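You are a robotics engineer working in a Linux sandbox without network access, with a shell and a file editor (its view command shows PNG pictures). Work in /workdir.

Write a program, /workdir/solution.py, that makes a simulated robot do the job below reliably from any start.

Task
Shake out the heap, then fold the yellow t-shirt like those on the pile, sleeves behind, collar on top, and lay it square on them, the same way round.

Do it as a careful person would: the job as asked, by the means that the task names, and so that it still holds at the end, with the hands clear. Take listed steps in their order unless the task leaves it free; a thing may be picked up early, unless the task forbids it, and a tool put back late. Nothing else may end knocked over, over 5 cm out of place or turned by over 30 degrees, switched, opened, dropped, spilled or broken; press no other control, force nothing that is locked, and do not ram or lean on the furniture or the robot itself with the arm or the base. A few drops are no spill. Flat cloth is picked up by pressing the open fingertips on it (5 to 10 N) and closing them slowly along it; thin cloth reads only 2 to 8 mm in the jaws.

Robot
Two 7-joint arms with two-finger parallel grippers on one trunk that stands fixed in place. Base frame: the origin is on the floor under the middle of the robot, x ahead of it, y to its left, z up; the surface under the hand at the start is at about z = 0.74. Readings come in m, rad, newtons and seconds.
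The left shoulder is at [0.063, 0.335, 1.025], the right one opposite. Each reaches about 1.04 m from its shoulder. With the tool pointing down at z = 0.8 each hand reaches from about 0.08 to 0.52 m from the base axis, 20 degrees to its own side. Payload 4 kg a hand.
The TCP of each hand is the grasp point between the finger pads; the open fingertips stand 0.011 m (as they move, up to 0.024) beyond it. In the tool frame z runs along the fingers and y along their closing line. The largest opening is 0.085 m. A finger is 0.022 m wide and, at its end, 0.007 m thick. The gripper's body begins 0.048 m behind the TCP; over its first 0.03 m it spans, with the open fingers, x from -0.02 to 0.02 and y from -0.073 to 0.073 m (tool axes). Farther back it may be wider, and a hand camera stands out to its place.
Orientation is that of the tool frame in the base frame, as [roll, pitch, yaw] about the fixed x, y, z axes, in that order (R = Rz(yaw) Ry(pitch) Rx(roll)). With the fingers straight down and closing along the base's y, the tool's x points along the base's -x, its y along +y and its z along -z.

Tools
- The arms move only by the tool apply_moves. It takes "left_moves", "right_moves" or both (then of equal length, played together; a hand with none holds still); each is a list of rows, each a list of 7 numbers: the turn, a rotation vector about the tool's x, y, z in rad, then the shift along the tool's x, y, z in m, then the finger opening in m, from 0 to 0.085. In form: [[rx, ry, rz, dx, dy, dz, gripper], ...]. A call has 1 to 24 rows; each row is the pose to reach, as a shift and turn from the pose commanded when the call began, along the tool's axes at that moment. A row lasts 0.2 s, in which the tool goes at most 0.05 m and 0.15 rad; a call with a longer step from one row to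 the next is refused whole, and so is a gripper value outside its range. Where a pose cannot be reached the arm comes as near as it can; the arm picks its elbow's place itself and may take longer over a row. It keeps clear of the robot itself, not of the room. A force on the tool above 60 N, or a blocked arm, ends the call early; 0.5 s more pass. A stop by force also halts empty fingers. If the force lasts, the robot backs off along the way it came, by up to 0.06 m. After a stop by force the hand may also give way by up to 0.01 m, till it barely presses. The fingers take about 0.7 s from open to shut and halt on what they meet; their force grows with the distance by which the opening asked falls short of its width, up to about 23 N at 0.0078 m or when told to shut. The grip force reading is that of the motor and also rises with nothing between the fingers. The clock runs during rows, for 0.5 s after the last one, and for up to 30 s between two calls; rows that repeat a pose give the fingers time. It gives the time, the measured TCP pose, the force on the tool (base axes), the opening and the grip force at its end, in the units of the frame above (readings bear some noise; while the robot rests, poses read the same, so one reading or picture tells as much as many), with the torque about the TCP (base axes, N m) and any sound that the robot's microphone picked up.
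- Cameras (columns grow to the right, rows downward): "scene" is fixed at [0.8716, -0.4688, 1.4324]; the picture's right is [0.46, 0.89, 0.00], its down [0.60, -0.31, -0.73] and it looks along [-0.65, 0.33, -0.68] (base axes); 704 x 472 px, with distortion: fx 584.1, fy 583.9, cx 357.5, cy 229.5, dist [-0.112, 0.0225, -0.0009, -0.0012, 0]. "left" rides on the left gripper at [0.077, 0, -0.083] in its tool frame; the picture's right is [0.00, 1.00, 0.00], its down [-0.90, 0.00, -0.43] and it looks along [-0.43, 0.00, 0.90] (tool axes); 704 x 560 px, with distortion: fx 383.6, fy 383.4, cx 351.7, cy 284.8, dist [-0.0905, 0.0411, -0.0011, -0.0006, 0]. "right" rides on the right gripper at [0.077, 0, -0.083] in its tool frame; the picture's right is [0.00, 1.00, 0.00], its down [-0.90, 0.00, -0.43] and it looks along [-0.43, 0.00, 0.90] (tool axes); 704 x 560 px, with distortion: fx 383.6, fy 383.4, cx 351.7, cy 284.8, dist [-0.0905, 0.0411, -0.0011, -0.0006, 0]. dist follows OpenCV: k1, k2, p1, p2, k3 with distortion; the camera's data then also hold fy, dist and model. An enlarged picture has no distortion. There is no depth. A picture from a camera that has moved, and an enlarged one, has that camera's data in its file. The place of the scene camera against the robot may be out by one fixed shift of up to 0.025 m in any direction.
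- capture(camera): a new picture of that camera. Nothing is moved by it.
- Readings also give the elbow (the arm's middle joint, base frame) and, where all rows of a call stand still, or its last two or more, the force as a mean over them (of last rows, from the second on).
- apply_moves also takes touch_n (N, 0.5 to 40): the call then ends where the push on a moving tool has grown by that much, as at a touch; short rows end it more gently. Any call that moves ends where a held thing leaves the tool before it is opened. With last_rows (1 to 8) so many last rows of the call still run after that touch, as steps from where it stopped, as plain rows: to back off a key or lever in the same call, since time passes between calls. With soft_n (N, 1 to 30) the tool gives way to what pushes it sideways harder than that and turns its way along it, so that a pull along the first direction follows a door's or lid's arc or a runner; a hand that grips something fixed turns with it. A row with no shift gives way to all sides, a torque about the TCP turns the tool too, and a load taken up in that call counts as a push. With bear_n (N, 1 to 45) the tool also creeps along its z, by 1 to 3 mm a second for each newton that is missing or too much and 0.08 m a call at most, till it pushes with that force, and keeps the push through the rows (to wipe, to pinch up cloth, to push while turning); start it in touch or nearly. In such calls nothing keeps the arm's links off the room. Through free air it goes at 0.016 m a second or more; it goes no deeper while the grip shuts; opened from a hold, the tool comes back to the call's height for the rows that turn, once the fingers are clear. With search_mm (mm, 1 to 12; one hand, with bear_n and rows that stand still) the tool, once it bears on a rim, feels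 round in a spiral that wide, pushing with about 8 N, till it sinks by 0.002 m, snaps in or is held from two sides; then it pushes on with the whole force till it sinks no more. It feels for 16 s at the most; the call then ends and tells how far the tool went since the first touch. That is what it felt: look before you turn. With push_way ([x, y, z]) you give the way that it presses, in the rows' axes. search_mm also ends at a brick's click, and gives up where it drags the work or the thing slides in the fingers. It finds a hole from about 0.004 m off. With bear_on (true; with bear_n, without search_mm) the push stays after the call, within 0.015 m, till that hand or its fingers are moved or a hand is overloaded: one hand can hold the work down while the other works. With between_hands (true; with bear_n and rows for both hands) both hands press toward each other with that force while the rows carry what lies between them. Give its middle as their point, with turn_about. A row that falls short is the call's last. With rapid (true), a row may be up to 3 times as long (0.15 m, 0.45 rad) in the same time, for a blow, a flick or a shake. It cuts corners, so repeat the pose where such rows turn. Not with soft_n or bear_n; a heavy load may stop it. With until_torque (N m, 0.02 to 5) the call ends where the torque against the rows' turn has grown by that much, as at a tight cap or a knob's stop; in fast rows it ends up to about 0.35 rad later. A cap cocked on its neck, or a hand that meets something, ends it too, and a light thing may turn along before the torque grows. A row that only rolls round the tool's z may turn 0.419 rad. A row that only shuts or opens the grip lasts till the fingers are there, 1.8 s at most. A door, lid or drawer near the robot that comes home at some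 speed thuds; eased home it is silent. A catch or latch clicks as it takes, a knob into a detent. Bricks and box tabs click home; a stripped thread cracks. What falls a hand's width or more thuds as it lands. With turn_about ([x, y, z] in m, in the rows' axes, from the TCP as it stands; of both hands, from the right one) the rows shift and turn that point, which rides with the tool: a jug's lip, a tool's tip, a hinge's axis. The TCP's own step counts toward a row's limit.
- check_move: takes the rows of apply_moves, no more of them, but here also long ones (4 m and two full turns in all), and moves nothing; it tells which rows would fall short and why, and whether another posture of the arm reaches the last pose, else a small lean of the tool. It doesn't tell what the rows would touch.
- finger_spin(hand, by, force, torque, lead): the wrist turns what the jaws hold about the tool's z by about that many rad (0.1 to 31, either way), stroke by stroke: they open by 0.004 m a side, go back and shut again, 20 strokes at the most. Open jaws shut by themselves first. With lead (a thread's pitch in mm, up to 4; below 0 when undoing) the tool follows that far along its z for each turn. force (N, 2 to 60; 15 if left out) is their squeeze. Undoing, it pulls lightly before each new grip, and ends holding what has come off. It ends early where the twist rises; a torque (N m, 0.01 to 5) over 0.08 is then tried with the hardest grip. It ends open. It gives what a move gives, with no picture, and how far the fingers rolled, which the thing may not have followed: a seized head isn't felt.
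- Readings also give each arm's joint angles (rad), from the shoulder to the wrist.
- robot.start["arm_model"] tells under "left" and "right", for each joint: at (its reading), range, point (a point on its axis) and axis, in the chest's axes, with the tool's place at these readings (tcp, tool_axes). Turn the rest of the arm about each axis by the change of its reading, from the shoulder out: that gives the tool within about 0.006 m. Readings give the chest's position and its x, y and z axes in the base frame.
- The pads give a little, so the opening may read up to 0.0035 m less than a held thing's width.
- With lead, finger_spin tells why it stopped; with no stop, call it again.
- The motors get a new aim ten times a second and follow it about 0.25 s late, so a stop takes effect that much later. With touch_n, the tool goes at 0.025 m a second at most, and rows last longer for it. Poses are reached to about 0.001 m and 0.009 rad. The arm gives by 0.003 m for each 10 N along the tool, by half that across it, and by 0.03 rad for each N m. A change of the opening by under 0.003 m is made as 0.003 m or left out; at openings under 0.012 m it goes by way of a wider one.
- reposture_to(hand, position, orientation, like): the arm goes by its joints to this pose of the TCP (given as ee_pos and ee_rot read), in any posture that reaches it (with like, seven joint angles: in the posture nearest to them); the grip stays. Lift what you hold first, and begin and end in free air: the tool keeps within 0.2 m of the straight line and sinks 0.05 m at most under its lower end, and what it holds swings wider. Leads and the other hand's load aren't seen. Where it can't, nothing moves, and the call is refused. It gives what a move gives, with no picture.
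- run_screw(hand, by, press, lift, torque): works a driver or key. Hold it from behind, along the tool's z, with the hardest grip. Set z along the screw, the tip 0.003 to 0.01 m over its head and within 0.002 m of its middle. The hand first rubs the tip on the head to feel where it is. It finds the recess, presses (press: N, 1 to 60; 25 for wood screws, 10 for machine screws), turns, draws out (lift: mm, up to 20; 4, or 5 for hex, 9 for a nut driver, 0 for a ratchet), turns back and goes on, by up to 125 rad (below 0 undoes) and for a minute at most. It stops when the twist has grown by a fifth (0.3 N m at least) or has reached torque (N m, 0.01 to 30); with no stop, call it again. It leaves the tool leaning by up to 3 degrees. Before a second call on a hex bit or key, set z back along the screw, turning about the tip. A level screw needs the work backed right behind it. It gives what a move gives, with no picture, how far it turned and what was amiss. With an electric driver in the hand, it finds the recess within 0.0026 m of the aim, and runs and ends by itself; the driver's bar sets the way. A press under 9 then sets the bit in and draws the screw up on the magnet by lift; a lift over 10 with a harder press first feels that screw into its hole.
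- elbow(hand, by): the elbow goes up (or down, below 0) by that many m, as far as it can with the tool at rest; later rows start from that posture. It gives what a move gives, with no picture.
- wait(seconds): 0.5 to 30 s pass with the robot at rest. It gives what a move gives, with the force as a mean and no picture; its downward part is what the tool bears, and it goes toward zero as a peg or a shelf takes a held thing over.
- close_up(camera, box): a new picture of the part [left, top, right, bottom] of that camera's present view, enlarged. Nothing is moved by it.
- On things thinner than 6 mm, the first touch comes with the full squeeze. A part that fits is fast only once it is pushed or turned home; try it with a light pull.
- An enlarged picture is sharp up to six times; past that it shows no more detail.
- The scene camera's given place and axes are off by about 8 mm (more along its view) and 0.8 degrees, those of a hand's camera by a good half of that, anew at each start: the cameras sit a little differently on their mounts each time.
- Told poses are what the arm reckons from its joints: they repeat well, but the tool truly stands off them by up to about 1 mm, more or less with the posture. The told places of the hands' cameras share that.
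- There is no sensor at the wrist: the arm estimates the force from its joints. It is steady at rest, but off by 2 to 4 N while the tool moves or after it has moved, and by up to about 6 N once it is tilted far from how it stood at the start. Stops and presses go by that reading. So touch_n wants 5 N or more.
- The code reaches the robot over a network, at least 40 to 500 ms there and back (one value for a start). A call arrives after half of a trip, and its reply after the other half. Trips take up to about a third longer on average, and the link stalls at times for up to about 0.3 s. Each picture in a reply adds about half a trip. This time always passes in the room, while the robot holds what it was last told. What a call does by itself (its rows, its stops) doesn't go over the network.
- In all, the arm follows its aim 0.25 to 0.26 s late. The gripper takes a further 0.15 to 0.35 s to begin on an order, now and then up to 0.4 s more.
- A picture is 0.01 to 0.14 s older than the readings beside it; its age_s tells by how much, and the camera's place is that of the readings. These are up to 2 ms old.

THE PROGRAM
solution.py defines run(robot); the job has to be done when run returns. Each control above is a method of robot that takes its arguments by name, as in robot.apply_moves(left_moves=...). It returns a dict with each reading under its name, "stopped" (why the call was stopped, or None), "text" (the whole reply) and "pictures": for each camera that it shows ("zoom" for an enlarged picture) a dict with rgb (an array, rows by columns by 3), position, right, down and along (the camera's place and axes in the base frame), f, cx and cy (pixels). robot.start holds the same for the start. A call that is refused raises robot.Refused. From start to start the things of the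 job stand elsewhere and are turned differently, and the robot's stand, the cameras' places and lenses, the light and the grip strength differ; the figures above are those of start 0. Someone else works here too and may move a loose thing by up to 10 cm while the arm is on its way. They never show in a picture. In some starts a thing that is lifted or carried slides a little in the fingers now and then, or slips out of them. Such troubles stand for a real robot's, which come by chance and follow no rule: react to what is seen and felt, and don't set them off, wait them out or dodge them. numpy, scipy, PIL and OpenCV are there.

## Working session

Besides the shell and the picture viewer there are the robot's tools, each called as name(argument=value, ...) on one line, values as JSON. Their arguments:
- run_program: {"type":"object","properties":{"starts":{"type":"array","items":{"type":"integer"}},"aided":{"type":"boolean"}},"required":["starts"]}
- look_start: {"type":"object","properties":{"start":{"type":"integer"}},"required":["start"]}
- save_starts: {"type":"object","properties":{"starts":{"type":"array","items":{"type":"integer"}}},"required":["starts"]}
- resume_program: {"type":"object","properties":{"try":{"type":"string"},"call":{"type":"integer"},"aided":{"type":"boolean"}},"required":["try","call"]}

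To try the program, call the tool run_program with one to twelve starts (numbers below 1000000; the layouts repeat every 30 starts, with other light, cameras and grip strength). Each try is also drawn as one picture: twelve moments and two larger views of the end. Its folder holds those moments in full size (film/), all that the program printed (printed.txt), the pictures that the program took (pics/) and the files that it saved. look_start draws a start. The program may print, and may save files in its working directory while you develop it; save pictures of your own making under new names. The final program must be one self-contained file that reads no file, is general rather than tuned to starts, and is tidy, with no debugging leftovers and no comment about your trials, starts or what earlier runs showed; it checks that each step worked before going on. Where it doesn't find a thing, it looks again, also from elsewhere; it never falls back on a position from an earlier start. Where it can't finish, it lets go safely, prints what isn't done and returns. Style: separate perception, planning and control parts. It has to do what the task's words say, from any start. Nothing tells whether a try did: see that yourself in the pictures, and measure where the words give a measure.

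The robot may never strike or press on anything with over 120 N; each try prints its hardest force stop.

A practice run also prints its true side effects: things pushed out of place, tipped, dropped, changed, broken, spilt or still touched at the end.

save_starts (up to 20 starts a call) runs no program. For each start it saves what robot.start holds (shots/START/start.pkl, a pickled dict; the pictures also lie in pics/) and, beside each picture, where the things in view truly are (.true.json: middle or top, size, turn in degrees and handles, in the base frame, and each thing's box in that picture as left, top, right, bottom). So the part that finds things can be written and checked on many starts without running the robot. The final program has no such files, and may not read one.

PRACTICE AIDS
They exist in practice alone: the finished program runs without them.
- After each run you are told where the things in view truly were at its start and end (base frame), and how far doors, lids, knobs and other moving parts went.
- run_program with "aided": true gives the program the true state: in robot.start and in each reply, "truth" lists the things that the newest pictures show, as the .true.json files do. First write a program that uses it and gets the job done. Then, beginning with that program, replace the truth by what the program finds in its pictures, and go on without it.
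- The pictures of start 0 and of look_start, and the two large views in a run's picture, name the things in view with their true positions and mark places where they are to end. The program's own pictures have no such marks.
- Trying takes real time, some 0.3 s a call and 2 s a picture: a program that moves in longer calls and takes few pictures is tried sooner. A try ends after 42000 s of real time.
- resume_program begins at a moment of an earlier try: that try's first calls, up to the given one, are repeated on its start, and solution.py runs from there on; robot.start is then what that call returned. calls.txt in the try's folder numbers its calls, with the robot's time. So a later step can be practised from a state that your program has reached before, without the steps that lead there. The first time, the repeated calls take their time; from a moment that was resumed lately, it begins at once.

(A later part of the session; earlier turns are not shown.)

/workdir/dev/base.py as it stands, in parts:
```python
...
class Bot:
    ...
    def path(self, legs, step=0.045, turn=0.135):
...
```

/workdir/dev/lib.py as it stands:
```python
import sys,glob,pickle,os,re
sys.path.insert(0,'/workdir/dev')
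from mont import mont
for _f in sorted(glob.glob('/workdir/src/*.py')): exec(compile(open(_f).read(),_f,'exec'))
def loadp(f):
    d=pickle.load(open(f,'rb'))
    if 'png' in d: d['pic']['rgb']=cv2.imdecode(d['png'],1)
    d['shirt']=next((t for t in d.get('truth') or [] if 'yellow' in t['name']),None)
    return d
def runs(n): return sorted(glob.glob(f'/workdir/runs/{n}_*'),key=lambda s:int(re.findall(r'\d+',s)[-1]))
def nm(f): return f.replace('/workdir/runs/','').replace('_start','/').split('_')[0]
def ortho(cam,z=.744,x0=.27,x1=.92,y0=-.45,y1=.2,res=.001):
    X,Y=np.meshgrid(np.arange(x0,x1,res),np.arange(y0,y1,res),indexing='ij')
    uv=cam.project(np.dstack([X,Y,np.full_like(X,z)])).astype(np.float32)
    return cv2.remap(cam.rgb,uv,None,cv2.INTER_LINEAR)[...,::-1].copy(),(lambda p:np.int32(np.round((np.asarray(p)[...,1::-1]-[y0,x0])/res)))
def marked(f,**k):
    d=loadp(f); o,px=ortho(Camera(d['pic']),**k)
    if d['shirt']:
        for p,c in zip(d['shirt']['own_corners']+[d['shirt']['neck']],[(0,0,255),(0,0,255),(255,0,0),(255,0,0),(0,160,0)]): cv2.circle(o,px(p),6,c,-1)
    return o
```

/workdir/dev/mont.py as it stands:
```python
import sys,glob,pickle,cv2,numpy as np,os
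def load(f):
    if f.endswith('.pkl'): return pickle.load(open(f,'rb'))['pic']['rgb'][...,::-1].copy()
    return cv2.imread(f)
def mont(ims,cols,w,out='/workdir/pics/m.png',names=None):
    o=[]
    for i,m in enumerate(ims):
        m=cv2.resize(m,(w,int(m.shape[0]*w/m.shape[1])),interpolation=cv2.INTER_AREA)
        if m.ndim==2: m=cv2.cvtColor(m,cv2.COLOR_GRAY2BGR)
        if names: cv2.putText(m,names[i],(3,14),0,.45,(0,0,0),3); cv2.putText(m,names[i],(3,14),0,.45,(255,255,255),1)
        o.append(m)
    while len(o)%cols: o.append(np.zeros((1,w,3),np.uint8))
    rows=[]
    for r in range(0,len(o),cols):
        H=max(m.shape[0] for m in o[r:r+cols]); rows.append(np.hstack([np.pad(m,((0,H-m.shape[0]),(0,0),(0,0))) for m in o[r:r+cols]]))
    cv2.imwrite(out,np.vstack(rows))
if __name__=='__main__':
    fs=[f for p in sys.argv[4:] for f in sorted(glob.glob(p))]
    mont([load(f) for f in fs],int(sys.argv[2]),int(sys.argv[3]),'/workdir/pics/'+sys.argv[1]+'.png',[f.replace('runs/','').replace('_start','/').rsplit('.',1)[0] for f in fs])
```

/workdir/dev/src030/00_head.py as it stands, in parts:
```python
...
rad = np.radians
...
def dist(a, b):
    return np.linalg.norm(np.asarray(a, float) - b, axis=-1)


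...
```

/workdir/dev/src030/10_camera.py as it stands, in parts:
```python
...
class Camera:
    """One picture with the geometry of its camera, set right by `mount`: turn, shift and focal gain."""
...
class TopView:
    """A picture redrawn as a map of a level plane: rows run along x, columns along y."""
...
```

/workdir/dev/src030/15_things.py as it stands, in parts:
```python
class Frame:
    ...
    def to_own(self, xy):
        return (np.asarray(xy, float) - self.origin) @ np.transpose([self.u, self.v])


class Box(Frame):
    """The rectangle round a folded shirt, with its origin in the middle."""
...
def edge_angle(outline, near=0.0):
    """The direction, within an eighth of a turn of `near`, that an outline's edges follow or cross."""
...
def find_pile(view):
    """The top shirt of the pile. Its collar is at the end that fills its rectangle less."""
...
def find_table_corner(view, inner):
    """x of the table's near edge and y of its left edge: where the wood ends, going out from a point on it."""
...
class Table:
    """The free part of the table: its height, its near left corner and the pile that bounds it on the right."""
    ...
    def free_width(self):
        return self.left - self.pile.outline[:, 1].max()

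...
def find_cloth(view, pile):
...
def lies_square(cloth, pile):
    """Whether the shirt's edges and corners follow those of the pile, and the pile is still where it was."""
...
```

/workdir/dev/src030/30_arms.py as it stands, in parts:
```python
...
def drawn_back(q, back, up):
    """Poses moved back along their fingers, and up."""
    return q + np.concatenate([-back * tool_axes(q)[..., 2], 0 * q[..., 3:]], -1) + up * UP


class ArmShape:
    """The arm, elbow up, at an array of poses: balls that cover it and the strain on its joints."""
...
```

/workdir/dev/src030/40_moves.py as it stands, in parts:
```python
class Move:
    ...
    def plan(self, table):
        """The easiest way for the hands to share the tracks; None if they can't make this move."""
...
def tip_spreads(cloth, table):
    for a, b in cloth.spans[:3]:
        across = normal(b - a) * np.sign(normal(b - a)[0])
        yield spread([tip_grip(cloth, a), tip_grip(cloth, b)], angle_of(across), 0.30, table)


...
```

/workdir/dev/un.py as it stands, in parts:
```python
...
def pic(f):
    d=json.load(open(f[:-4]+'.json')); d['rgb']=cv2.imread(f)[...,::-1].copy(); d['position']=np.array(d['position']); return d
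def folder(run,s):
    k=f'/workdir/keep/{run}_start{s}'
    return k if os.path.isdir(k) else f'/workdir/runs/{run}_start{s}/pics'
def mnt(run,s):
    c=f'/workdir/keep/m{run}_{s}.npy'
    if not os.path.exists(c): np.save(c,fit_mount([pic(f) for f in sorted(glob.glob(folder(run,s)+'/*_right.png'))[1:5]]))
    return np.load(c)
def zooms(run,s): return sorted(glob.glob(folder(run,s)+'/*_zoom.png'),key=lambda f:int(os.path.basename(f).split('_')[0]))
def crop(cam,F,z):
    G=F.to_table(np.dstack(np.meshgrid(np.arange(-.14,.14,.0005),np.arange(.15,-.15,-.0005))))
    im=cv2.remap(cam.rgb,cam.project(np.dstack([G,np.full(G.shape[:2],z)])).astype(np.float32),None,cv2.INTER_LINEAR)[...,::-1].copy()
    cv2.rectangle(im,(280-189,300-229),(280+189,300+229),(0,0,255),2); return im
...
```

View /workdir/pics/m29.png

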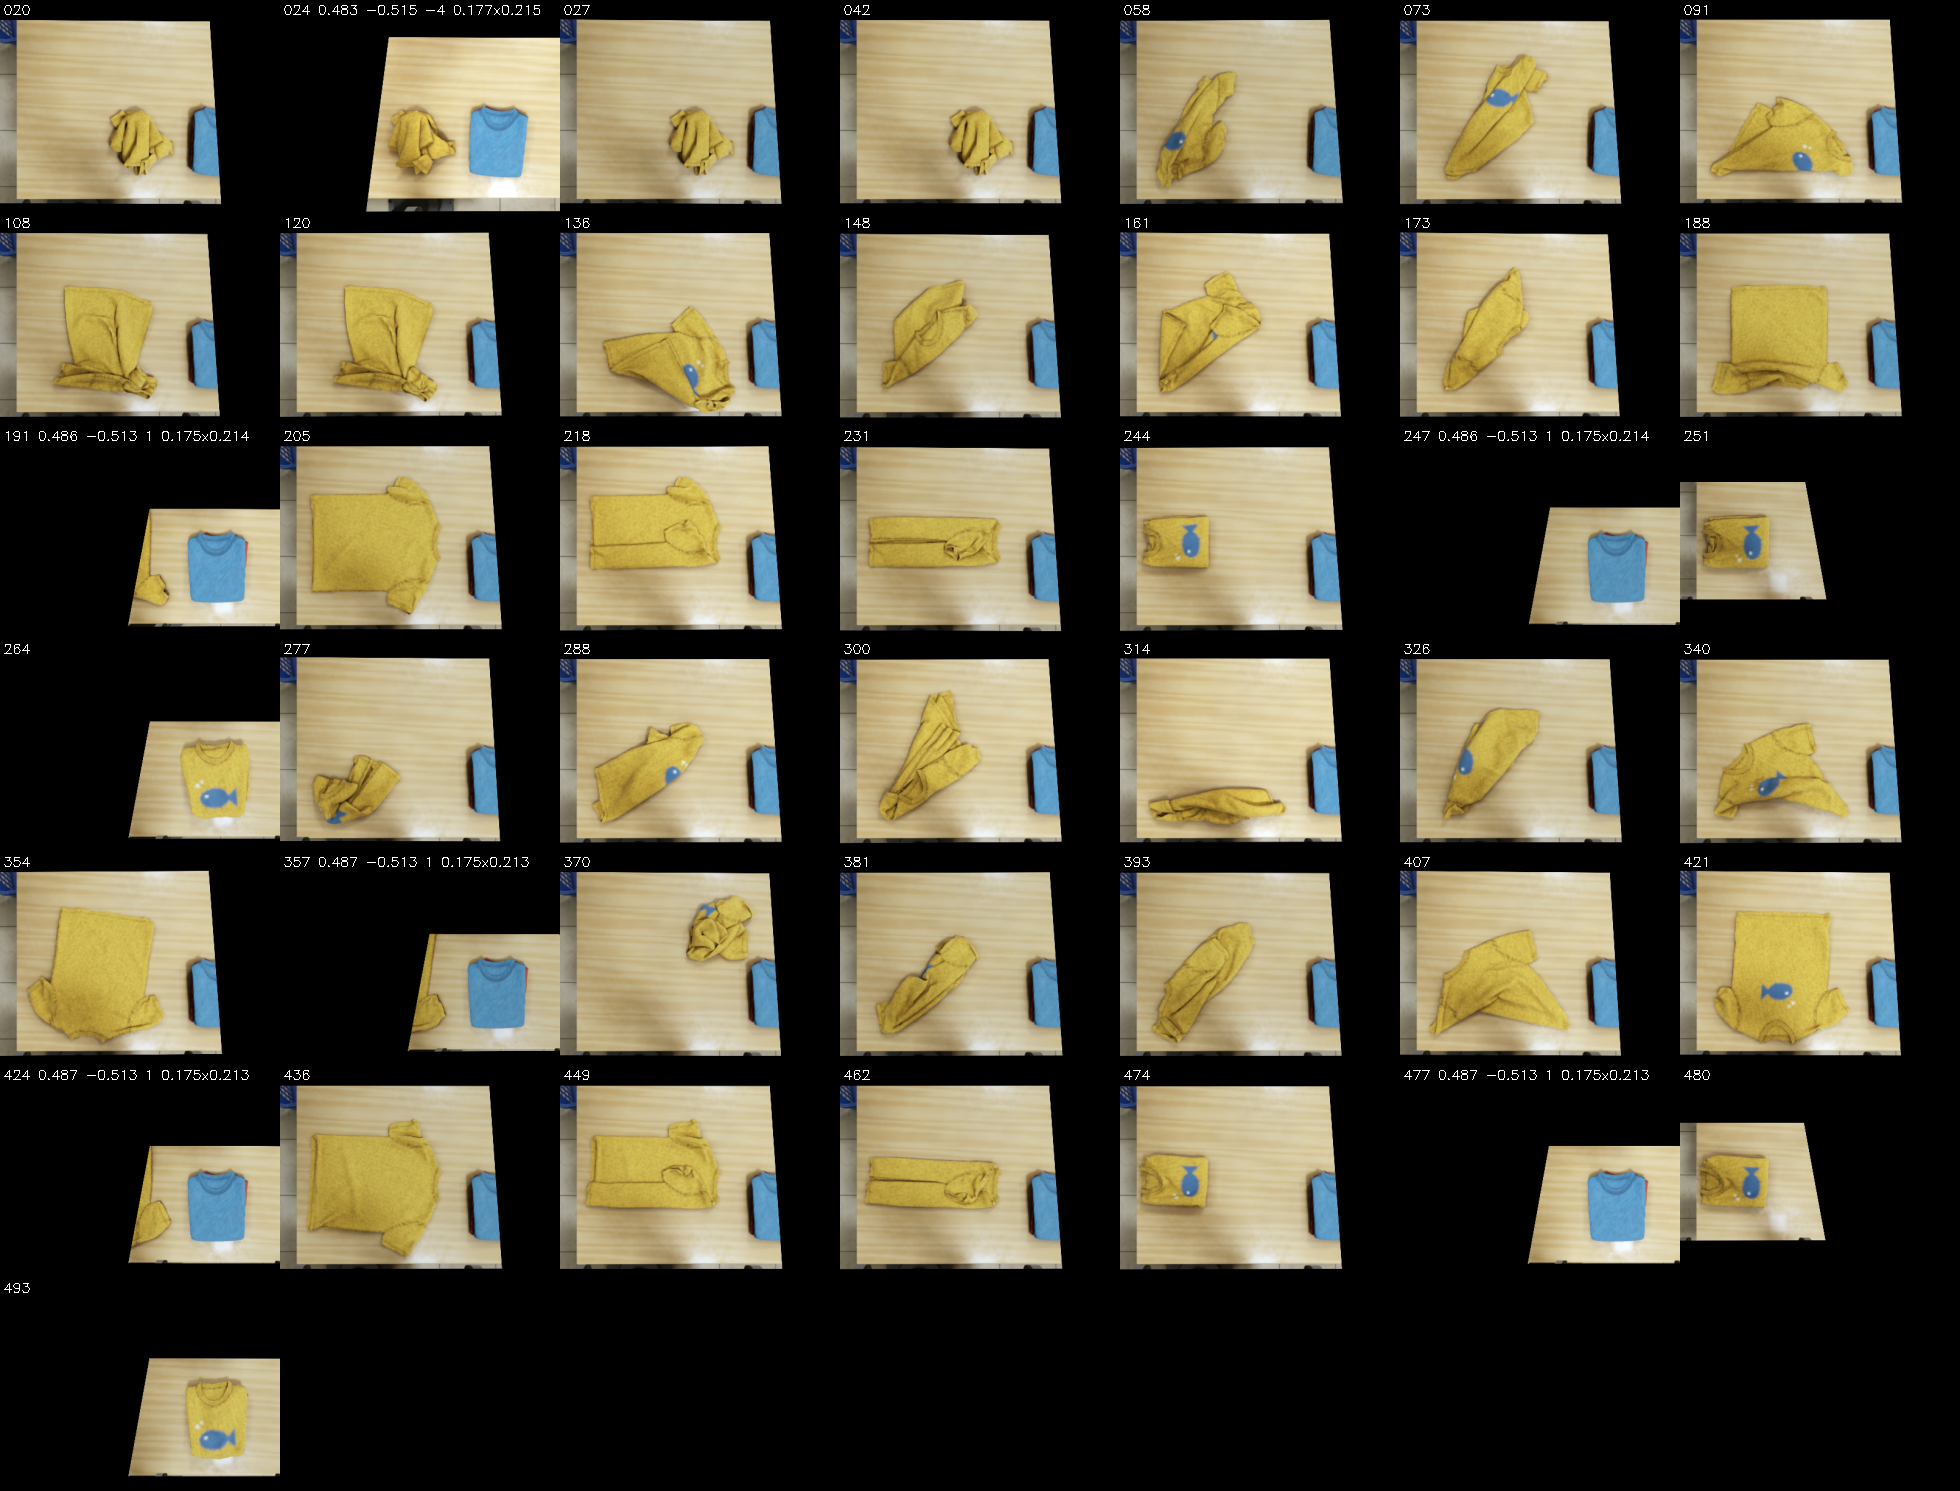

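View /workdir/pics/m.png

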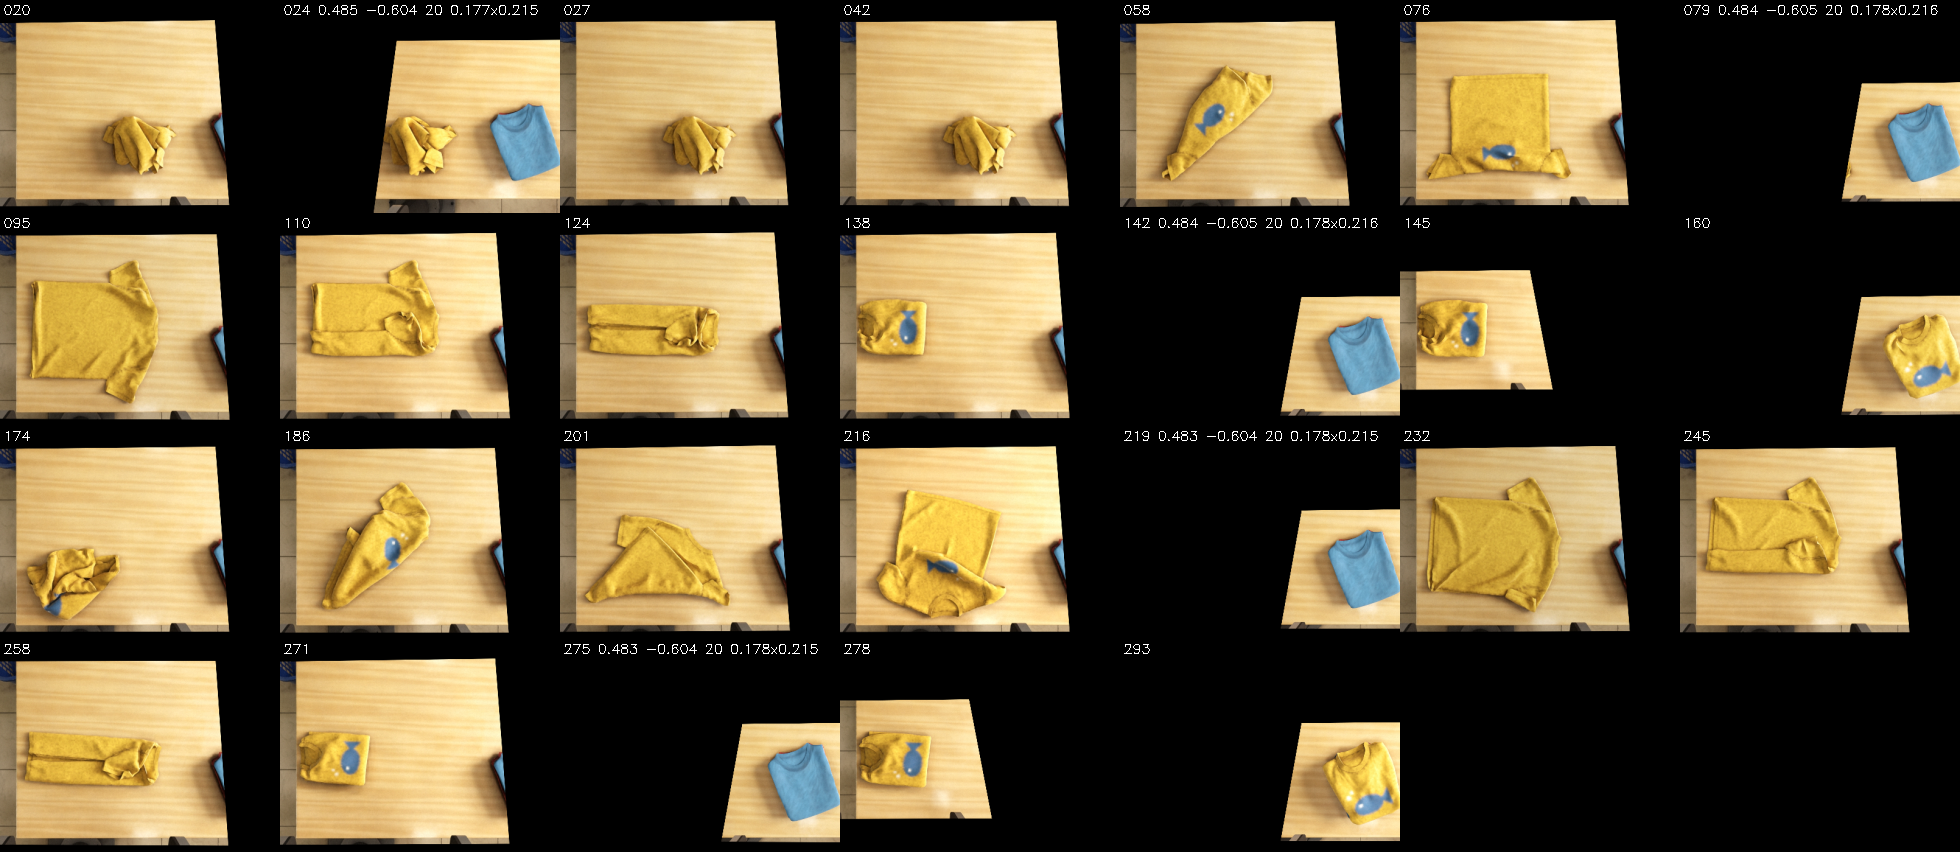

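```bash
cd /workdir && cat > dev/rp.py <<'EOF'
import sys; sys.path.insert(0,'/workdir/dev')
from un import *
def cam_at(run,s,n): return Camera(pic(folder(run,s)+'/%03d_zoom.png'%n),mnt(run,s))
def table_of(run,s):
    z=zooms(run,s); M=mnt(run,s)
    pile=find_pile(TopView(Camera(pic(z[1]),M),.77)); v=TopView(Camera(pic(z[2]),M),.74)
    return Table(.74,find_table_corner(v,np.array([.5,-.1])),pile,.0375)
def cloth_at(run,s,n,T): return find_cloth(TopView(cam_at(run,s,n),.744),T.pile)
def gaps(q,T):
    b=ArmShape('right',q).balls[...,:10,:]
    o=np.abs(T.pile.to_own(b[...,:2]))-T.pile.size/2-.008; o=np.concatenate([o,b[...,2:]-T.z-T.pile_height],-1)
    return np.linalg.norm(np.maximum(o,0),axis=-1)+np.minimum(o.max(-1),0)-ArmShape.RADII[:10]
def show(moves,T):
    for m in moves:
        P=m.plan(T)
        if P: break
    q=P.poses['right']; qq=np.vstack([q[:2],np.linspace(q[-2],q[-1],5),drawn_back(q[-1:],.03,0),drawn_back(q[-1:],.05,.04)])
    print('cost',round(P.cost,2),round(P.fault,3),'width',dist(m.tracks[0].grip.held,m.tracks[-1].grip.held).round(3))
    for a,g in zip(qq,gaps(qq,T)): print(a[:3].round(3),np.degrees(a[3:]).round(),(g[:7]*1e3).round())
if __name__=='__main__':
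  for s,ns in ((25,(87,118)),(29,(73,173,326,393))):
    T=table_of('030',s); print(s,'left',T.left,'near',T.near,'free',T.free_width())
    for n in ns: print(n); show(tip_spreads(cloth_at('030',s,n,T),T),T)
EOF
python3 dev/rp.py
```

```text
25 left 0.149 near 0.2915 free 0.551
87
cost 0.13 0.002 width 0.396
[ 0.739 -0.148  0.764] [-0.  6. 66.] [275. 280. 267. 346. 335. 256. 271.]
[ 0.749 -0.122  0.864] [ 1. 11.  8.] [314. 288. 356. 377. 383. 315. 336.]
[ 0.504 -0.336  0.836] [  4.  29. -42.] [ 59.  64. 115.  88. 152. 104. 148.]
[ 0.475 -0.337  0.819] [  3.  30. -30.] [ 46.  45. 102.  75. 137.  86. 130.]
[ 0.445 -0.337  0.802] [  1.  31. -17.] [ 35.  25.  88.  62. 122.  68. 111.]
[ 0.415 -0.338  0.785] [-1. 32. -5.] [ 28.   6.  73.  50. 107.  50.  92.]
[ 0.386 -0.338  0.768] [-3. 34.  7.] [ 25. -13.  57.  40.  93.  32.  74.]
[ 0.387 -0.354  0.793] [-3. 34.  7.] [ 12.  12.  70.  64. 118.  57.  99.]
[ 0.388 -0.366  0.85 ] [-3. 34.  7.] [ 50.  69. 121. 121. 175. 114. 155.]
118
cost 0.04 0.0 width 0.455
[ 0.728 -0.283  0.764] [-5.  6. 40.] [165. 174. 171. 247. 251. 163. 190.]
[ 0.747 -0.264  0.863] [ -3.  14. -13.] [208. 195. 261. 283. 306. 231. 263.]
[ 0.498 -0.366  0.836] [  8.  29. -49.] [ 40.  63. 104.  87. 149. 103. 146.]
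[ 0.467 -0.366  0.819] [  7.  30. -38.] [ 25.  43.  89.  74. 135.  85. 128.]
[ 0.437 -0.367  0.802] [  6.  31. -28.] [ 10.  24.  74.  61. 120.  68. 110.]
[ 0.407 -0.367  0.785] [  6.  32. -18.] [ -1.   6.  58.  50. 106.  50.  92.]
[ 0.377 -0.367  0.768] [ 5. 33. -7.] [ -5. -12.  42.  38.  92.  32.  74.]
[ 0.375 -0.384  0.793] [ 5. 33. -7.] [ -9.  12.  63.  63. 117.  57.  99.]
[ 0.373 -0.395  0.85 ] [ 5. 33. -7.] [ 47.  69. 119. 120. 174. 114. 155.]
29 left 0.149 near 0.2915 free 0.575
73
cost 0.04 0.001 width 0.432
[ 0.735 -0.23   0.764] [-4.  4. 57.] [210. 214. 213. 288. 286. 201. 223.]
[ 0.752 -0.209  0.863] [-1. 13. -3.] [250. 226. 300. 312. 328. 261. 288.]
[ 0.502 -0.359  0.836] [  5.  30. -43.] [ 58.  63. 114.  87. 150. 103. 147.]
[ 0.472 -0.359  0.819] [  3.  31. -31.] [ 45.  44. 101.  74. 135.  86. 129.]
[ 0.442 -0.36   0.802] [  2.  32. -20.] [ 35.  25.  87.  62. 121.  68. 110.]
[ 0.412 -0.36   0.785] [ 0. 33. -8.] [ 27.   6.  72.  50. 107.  50.  92.]
[ 0.383 -0.36   0.768] [-1. 34.  4.] [ 24. -13.  56.  39.  93.  32.  74.]
[ 0.383 -0.377  0.793] [-1. 34.  4.] [ 11.  12.  70.  64. 118.  57.  99.]
[ 0.384 -0.388  0.85 ] [-1. 34.  4.] [ 50.  69. 121. 120. 174. 114. 155.]
173
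cost 0.1 0.002 width 0.41
[ 0.743 -0.176  0.764] [-1.  6. 63.] [259. 260. 257. 332. 322. 241. 258.]
[ 0.758 -0.152  0.864] [ 1. 11.  2.] [299. 270. 345. 356. 366. 302. 324.]
[ 0.501 -0.348  0.836] [  3.  29. -40.] [ 67.  65. 120.  88. 151. 105. 148.]
[ 0.471 -0.348  0.819] [  1.  30. -27.] [ 55.  45. 108.  75. 136.  87. 130.]
[ 0.441 -0.348  0.802] [ -1.  31. -14.] [ 45.  26.  94.  62. 122.  69. 111.]
[ 0.412 -0.349  0.785] [-3. 32. -2.] [ 39.   6.  80.  52. 107.  51.  93.]
[ 0.382 -0.349  0.768] [-5. 33. 11.] [ 36. -12.  64.  45.  93.  32.  74.]
[ 0.385 -0.365  0.793] [-5. 33. 11.] [ 22.  13.  75.  65. 118.  57.  99.]
[ 0.386 -0.376  0.85 ] [-5. 33. 11.] [ 55.  69. 124. 121. 175. 114. 155.]
326
cost 0.03 0.0 width 0.417
[ 0.696 -0.237  0.764] [-5.  6. 40.] [184. 169. 204. 256. 257. 174. 198.]
[ 0.716 -0.218  0.863] [ -5.  13. -12.] [225. 200. 280. 275. 300. 240. 270.]
[ 0.501 -0.352  0.836] [  8.  30. -49.] [ 63.  63. 115.  86. 148. 103. 145.]
[ 0.47  -0.352  0.819] [  7.  31. -39.] [ 51.  43. 102.  73. 134.  85. 128.]
[ 0.44  -0.352  0.802] [  7.  32. -29.] [ 41.  24.  89.  61. 120.  67. 110.]
[ 0.41  -0.353  0.785] [  6.  32. -19.] [ 35.   6.  76.  49. 106.  50.  92.]
[ 0.38  -0.353  0.768] [ 5. 33. -8.] [ 32. -12.  61.  38.  92.  32.  74.]
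[ 0.378 -0.369  0.793] [ 5. 33. -8.] [ 18.  13.  73.  63. 117.  57.  99.]
[ 0.376 -0.38   0.85 ] [ 5. 33. -8.] [ 53.  69. 123. 119. 174. 114. 155.]
393
cost 0.03 0.001 width 0.421
[ 0.695 -0.209  0.764] [-5.  5. 49.] [210. 199. 226. 284. 282. 199. 221.]
[ 0.715 -0.189  0.863] [-6. 13. -9.] [249. 221. 302. 296. 317. 260. 287.]
[ 0.505 -0.354  0.836] [  5.  31. -45.] [ 62.  63. 115.  84. 147. 102. 145.]
[ 0.475 -0.354  0.819] [  4.  31. -33.] [ 50.  43. 102.  72. 133.  85. 127.]
[ 0.445 -0.354  0.802] [  3.  32. -22.] [ 40.  24.  89.  60. 119.  67. 109.]
[ 0.415 -0.355  0.785] [  1.  33. -11.] [ 33.   5.  75.  49. 105.  50.  92.]
[ 0.385 -0.355  0.768] [-0. 34.  0.] [ 30. -13.  60.  38.  92.  32.  73.]
[ 0.385 -0.372  0.793] [-0. 34.  0.] [ 16.  12.  72.  63. 117.  57.  98.]
[ 0.385 -0.383  0.85 ] [-0. 34.  0.] [ 52.  69. 122. 119. 174. 113. 155.]
```

```bash
cd /workdir && cat > /tmp/a.py <<'EOF'
import sys; sys.path.insert(0,'/workdir/dev')
from rp import *
import lib
lib.LOG=lambda *a:print(*[np.round(x,4) if not isinstance(x,str) else x for x in a])
ims=[];names=[]
for s,p,b,n in ((29,247,251,264),(26,142,145,160)):
    pile=find_pile(TopView(cam_at('030',s,p),.7775)); c=find_cloth(TopView(cam_at('030',s,n),.7895),pile); print(lies_square(c,pile))
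    cb=find_cloth(TopView(cam_at('030',s,b),.752),pile); B=Box(cb.outline,edge_angle(cb.outline,rad(90))); print(B.size)
    ims+=[crop(cam_at('030',s,b),B,.752),crop(cam_at('030',s,n),pile,.7895)]; names+=[str(s)]*2
mont(ims,4,450,names=names)
for s in range(20,30):
    z=zooms('030',s); M=mnt('030',s); pile=find_pile(TopView(Camera(pic(z[-3]),M),.7775)); print(s,end=' '); lies_square(find_cloth(TopView(Camera(pic(z[-1]),M),.7895),pile),pile)
EOF
python3 /tmp/a.py; sed -n 305,330p runs/030_start29/calls.txt | tr '\n' ';'
```

```text
FINAL [ 0.0102  0.017   0.0195 -0.0031  0.0037 -0.0011  0.0098  0.0141] [0.2045 0.228 ] 0.0
False
[0.16887572 0.21429069]
FINAL [0.0054 0.0062 0.0187 0.0027 0.0063 0.0005 0.0044 0.005 ] [0.201  0.2272] 0.0
False
[0.18728641 0.22164405]
20 FINAL [ 0.0117  0.0133  0.0049  0.001   0.0029 -0.0033  0.0062  0.0166] [0.1881 0.2293] 0.0
21 FINAL [ 0.0119  0.0069  0.008   0.0078  0.0101 -0.0002  0.0011  0.0025] [0.1863 0.2373] 0.0
22 FINAL [ 0.0077  0.0096  0.0014  0.0015  0.0034 -0.0041  0.0065  0.0097] [0.185  0.2264] 0.0
23 FINAL [ 0.0052  0.0071  0.0087 -0.0005  0.0047 -0.0014 -0.004   0.0071] [0.1811 0.2247] 0.0
24 FINAL [ 0.0013  0.0066  0.0055  0.0059  0.0061 -0.0037  0.0026  0.0056] [0.1862 0.2234] 0.0
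25 FINAL [0.0083 0.0106 0.0054 0.0004 0.0087 0.001  0.0106 0.0158] [0.1935 0.2322] 0.0
26 FINAL [ 0.0039  0.0096  0.013  -0.0003  0.0072  0.0033  0.0064  0.0035] [0.1969 0.2259] 0.0
27 FINAL [0.0114 0.0081 0.0103 0.0094 0.0097 0.0038 0.0083 0.0013] [0.1969 0.2364] 0.0
28 FINAL [ 0.0016  0.0057  0.0131  0.0072  0.0126 -0.0002  0.0086  0.0087] [0.1982 0.2287] 0.0
29 FINAL [ 0.0076  0.0105  0.0045  0.0032  0.01   -0.      0.0049  0.0044] [0.1846 0.2305] 0.0
305 905.4 s apply_moves;306 905.5 s close_up;307 914.0 s reposture_to;308 917.6 s reposture_to;309 919.4 s apply_moves;310 922.3 s apply_moves;311 924.7 s apply_moves;312 929.1 s apply_moves;313 933.7 s apply_moves;314 935.7 s apply_moves;315 939.4 s reposture_to;316 943.9 s reposture_to;317 945.4 s apply_moves;318 945.5 s close_up;319 950.2 s reposture_to;320 951.5 s apply_moves;321 954.3 s apply_moves;322 956.2 s apply_moves;323 959.9 s apply_moves;324 963.7 s apply_moves;325 969.1 s apply_moves;326 971.9 s apply_moves;327 975.7 s reposture_to;328 977.0 s apply_moves;329 977.2 s close_up;330 982.4 s reposture_to;
```

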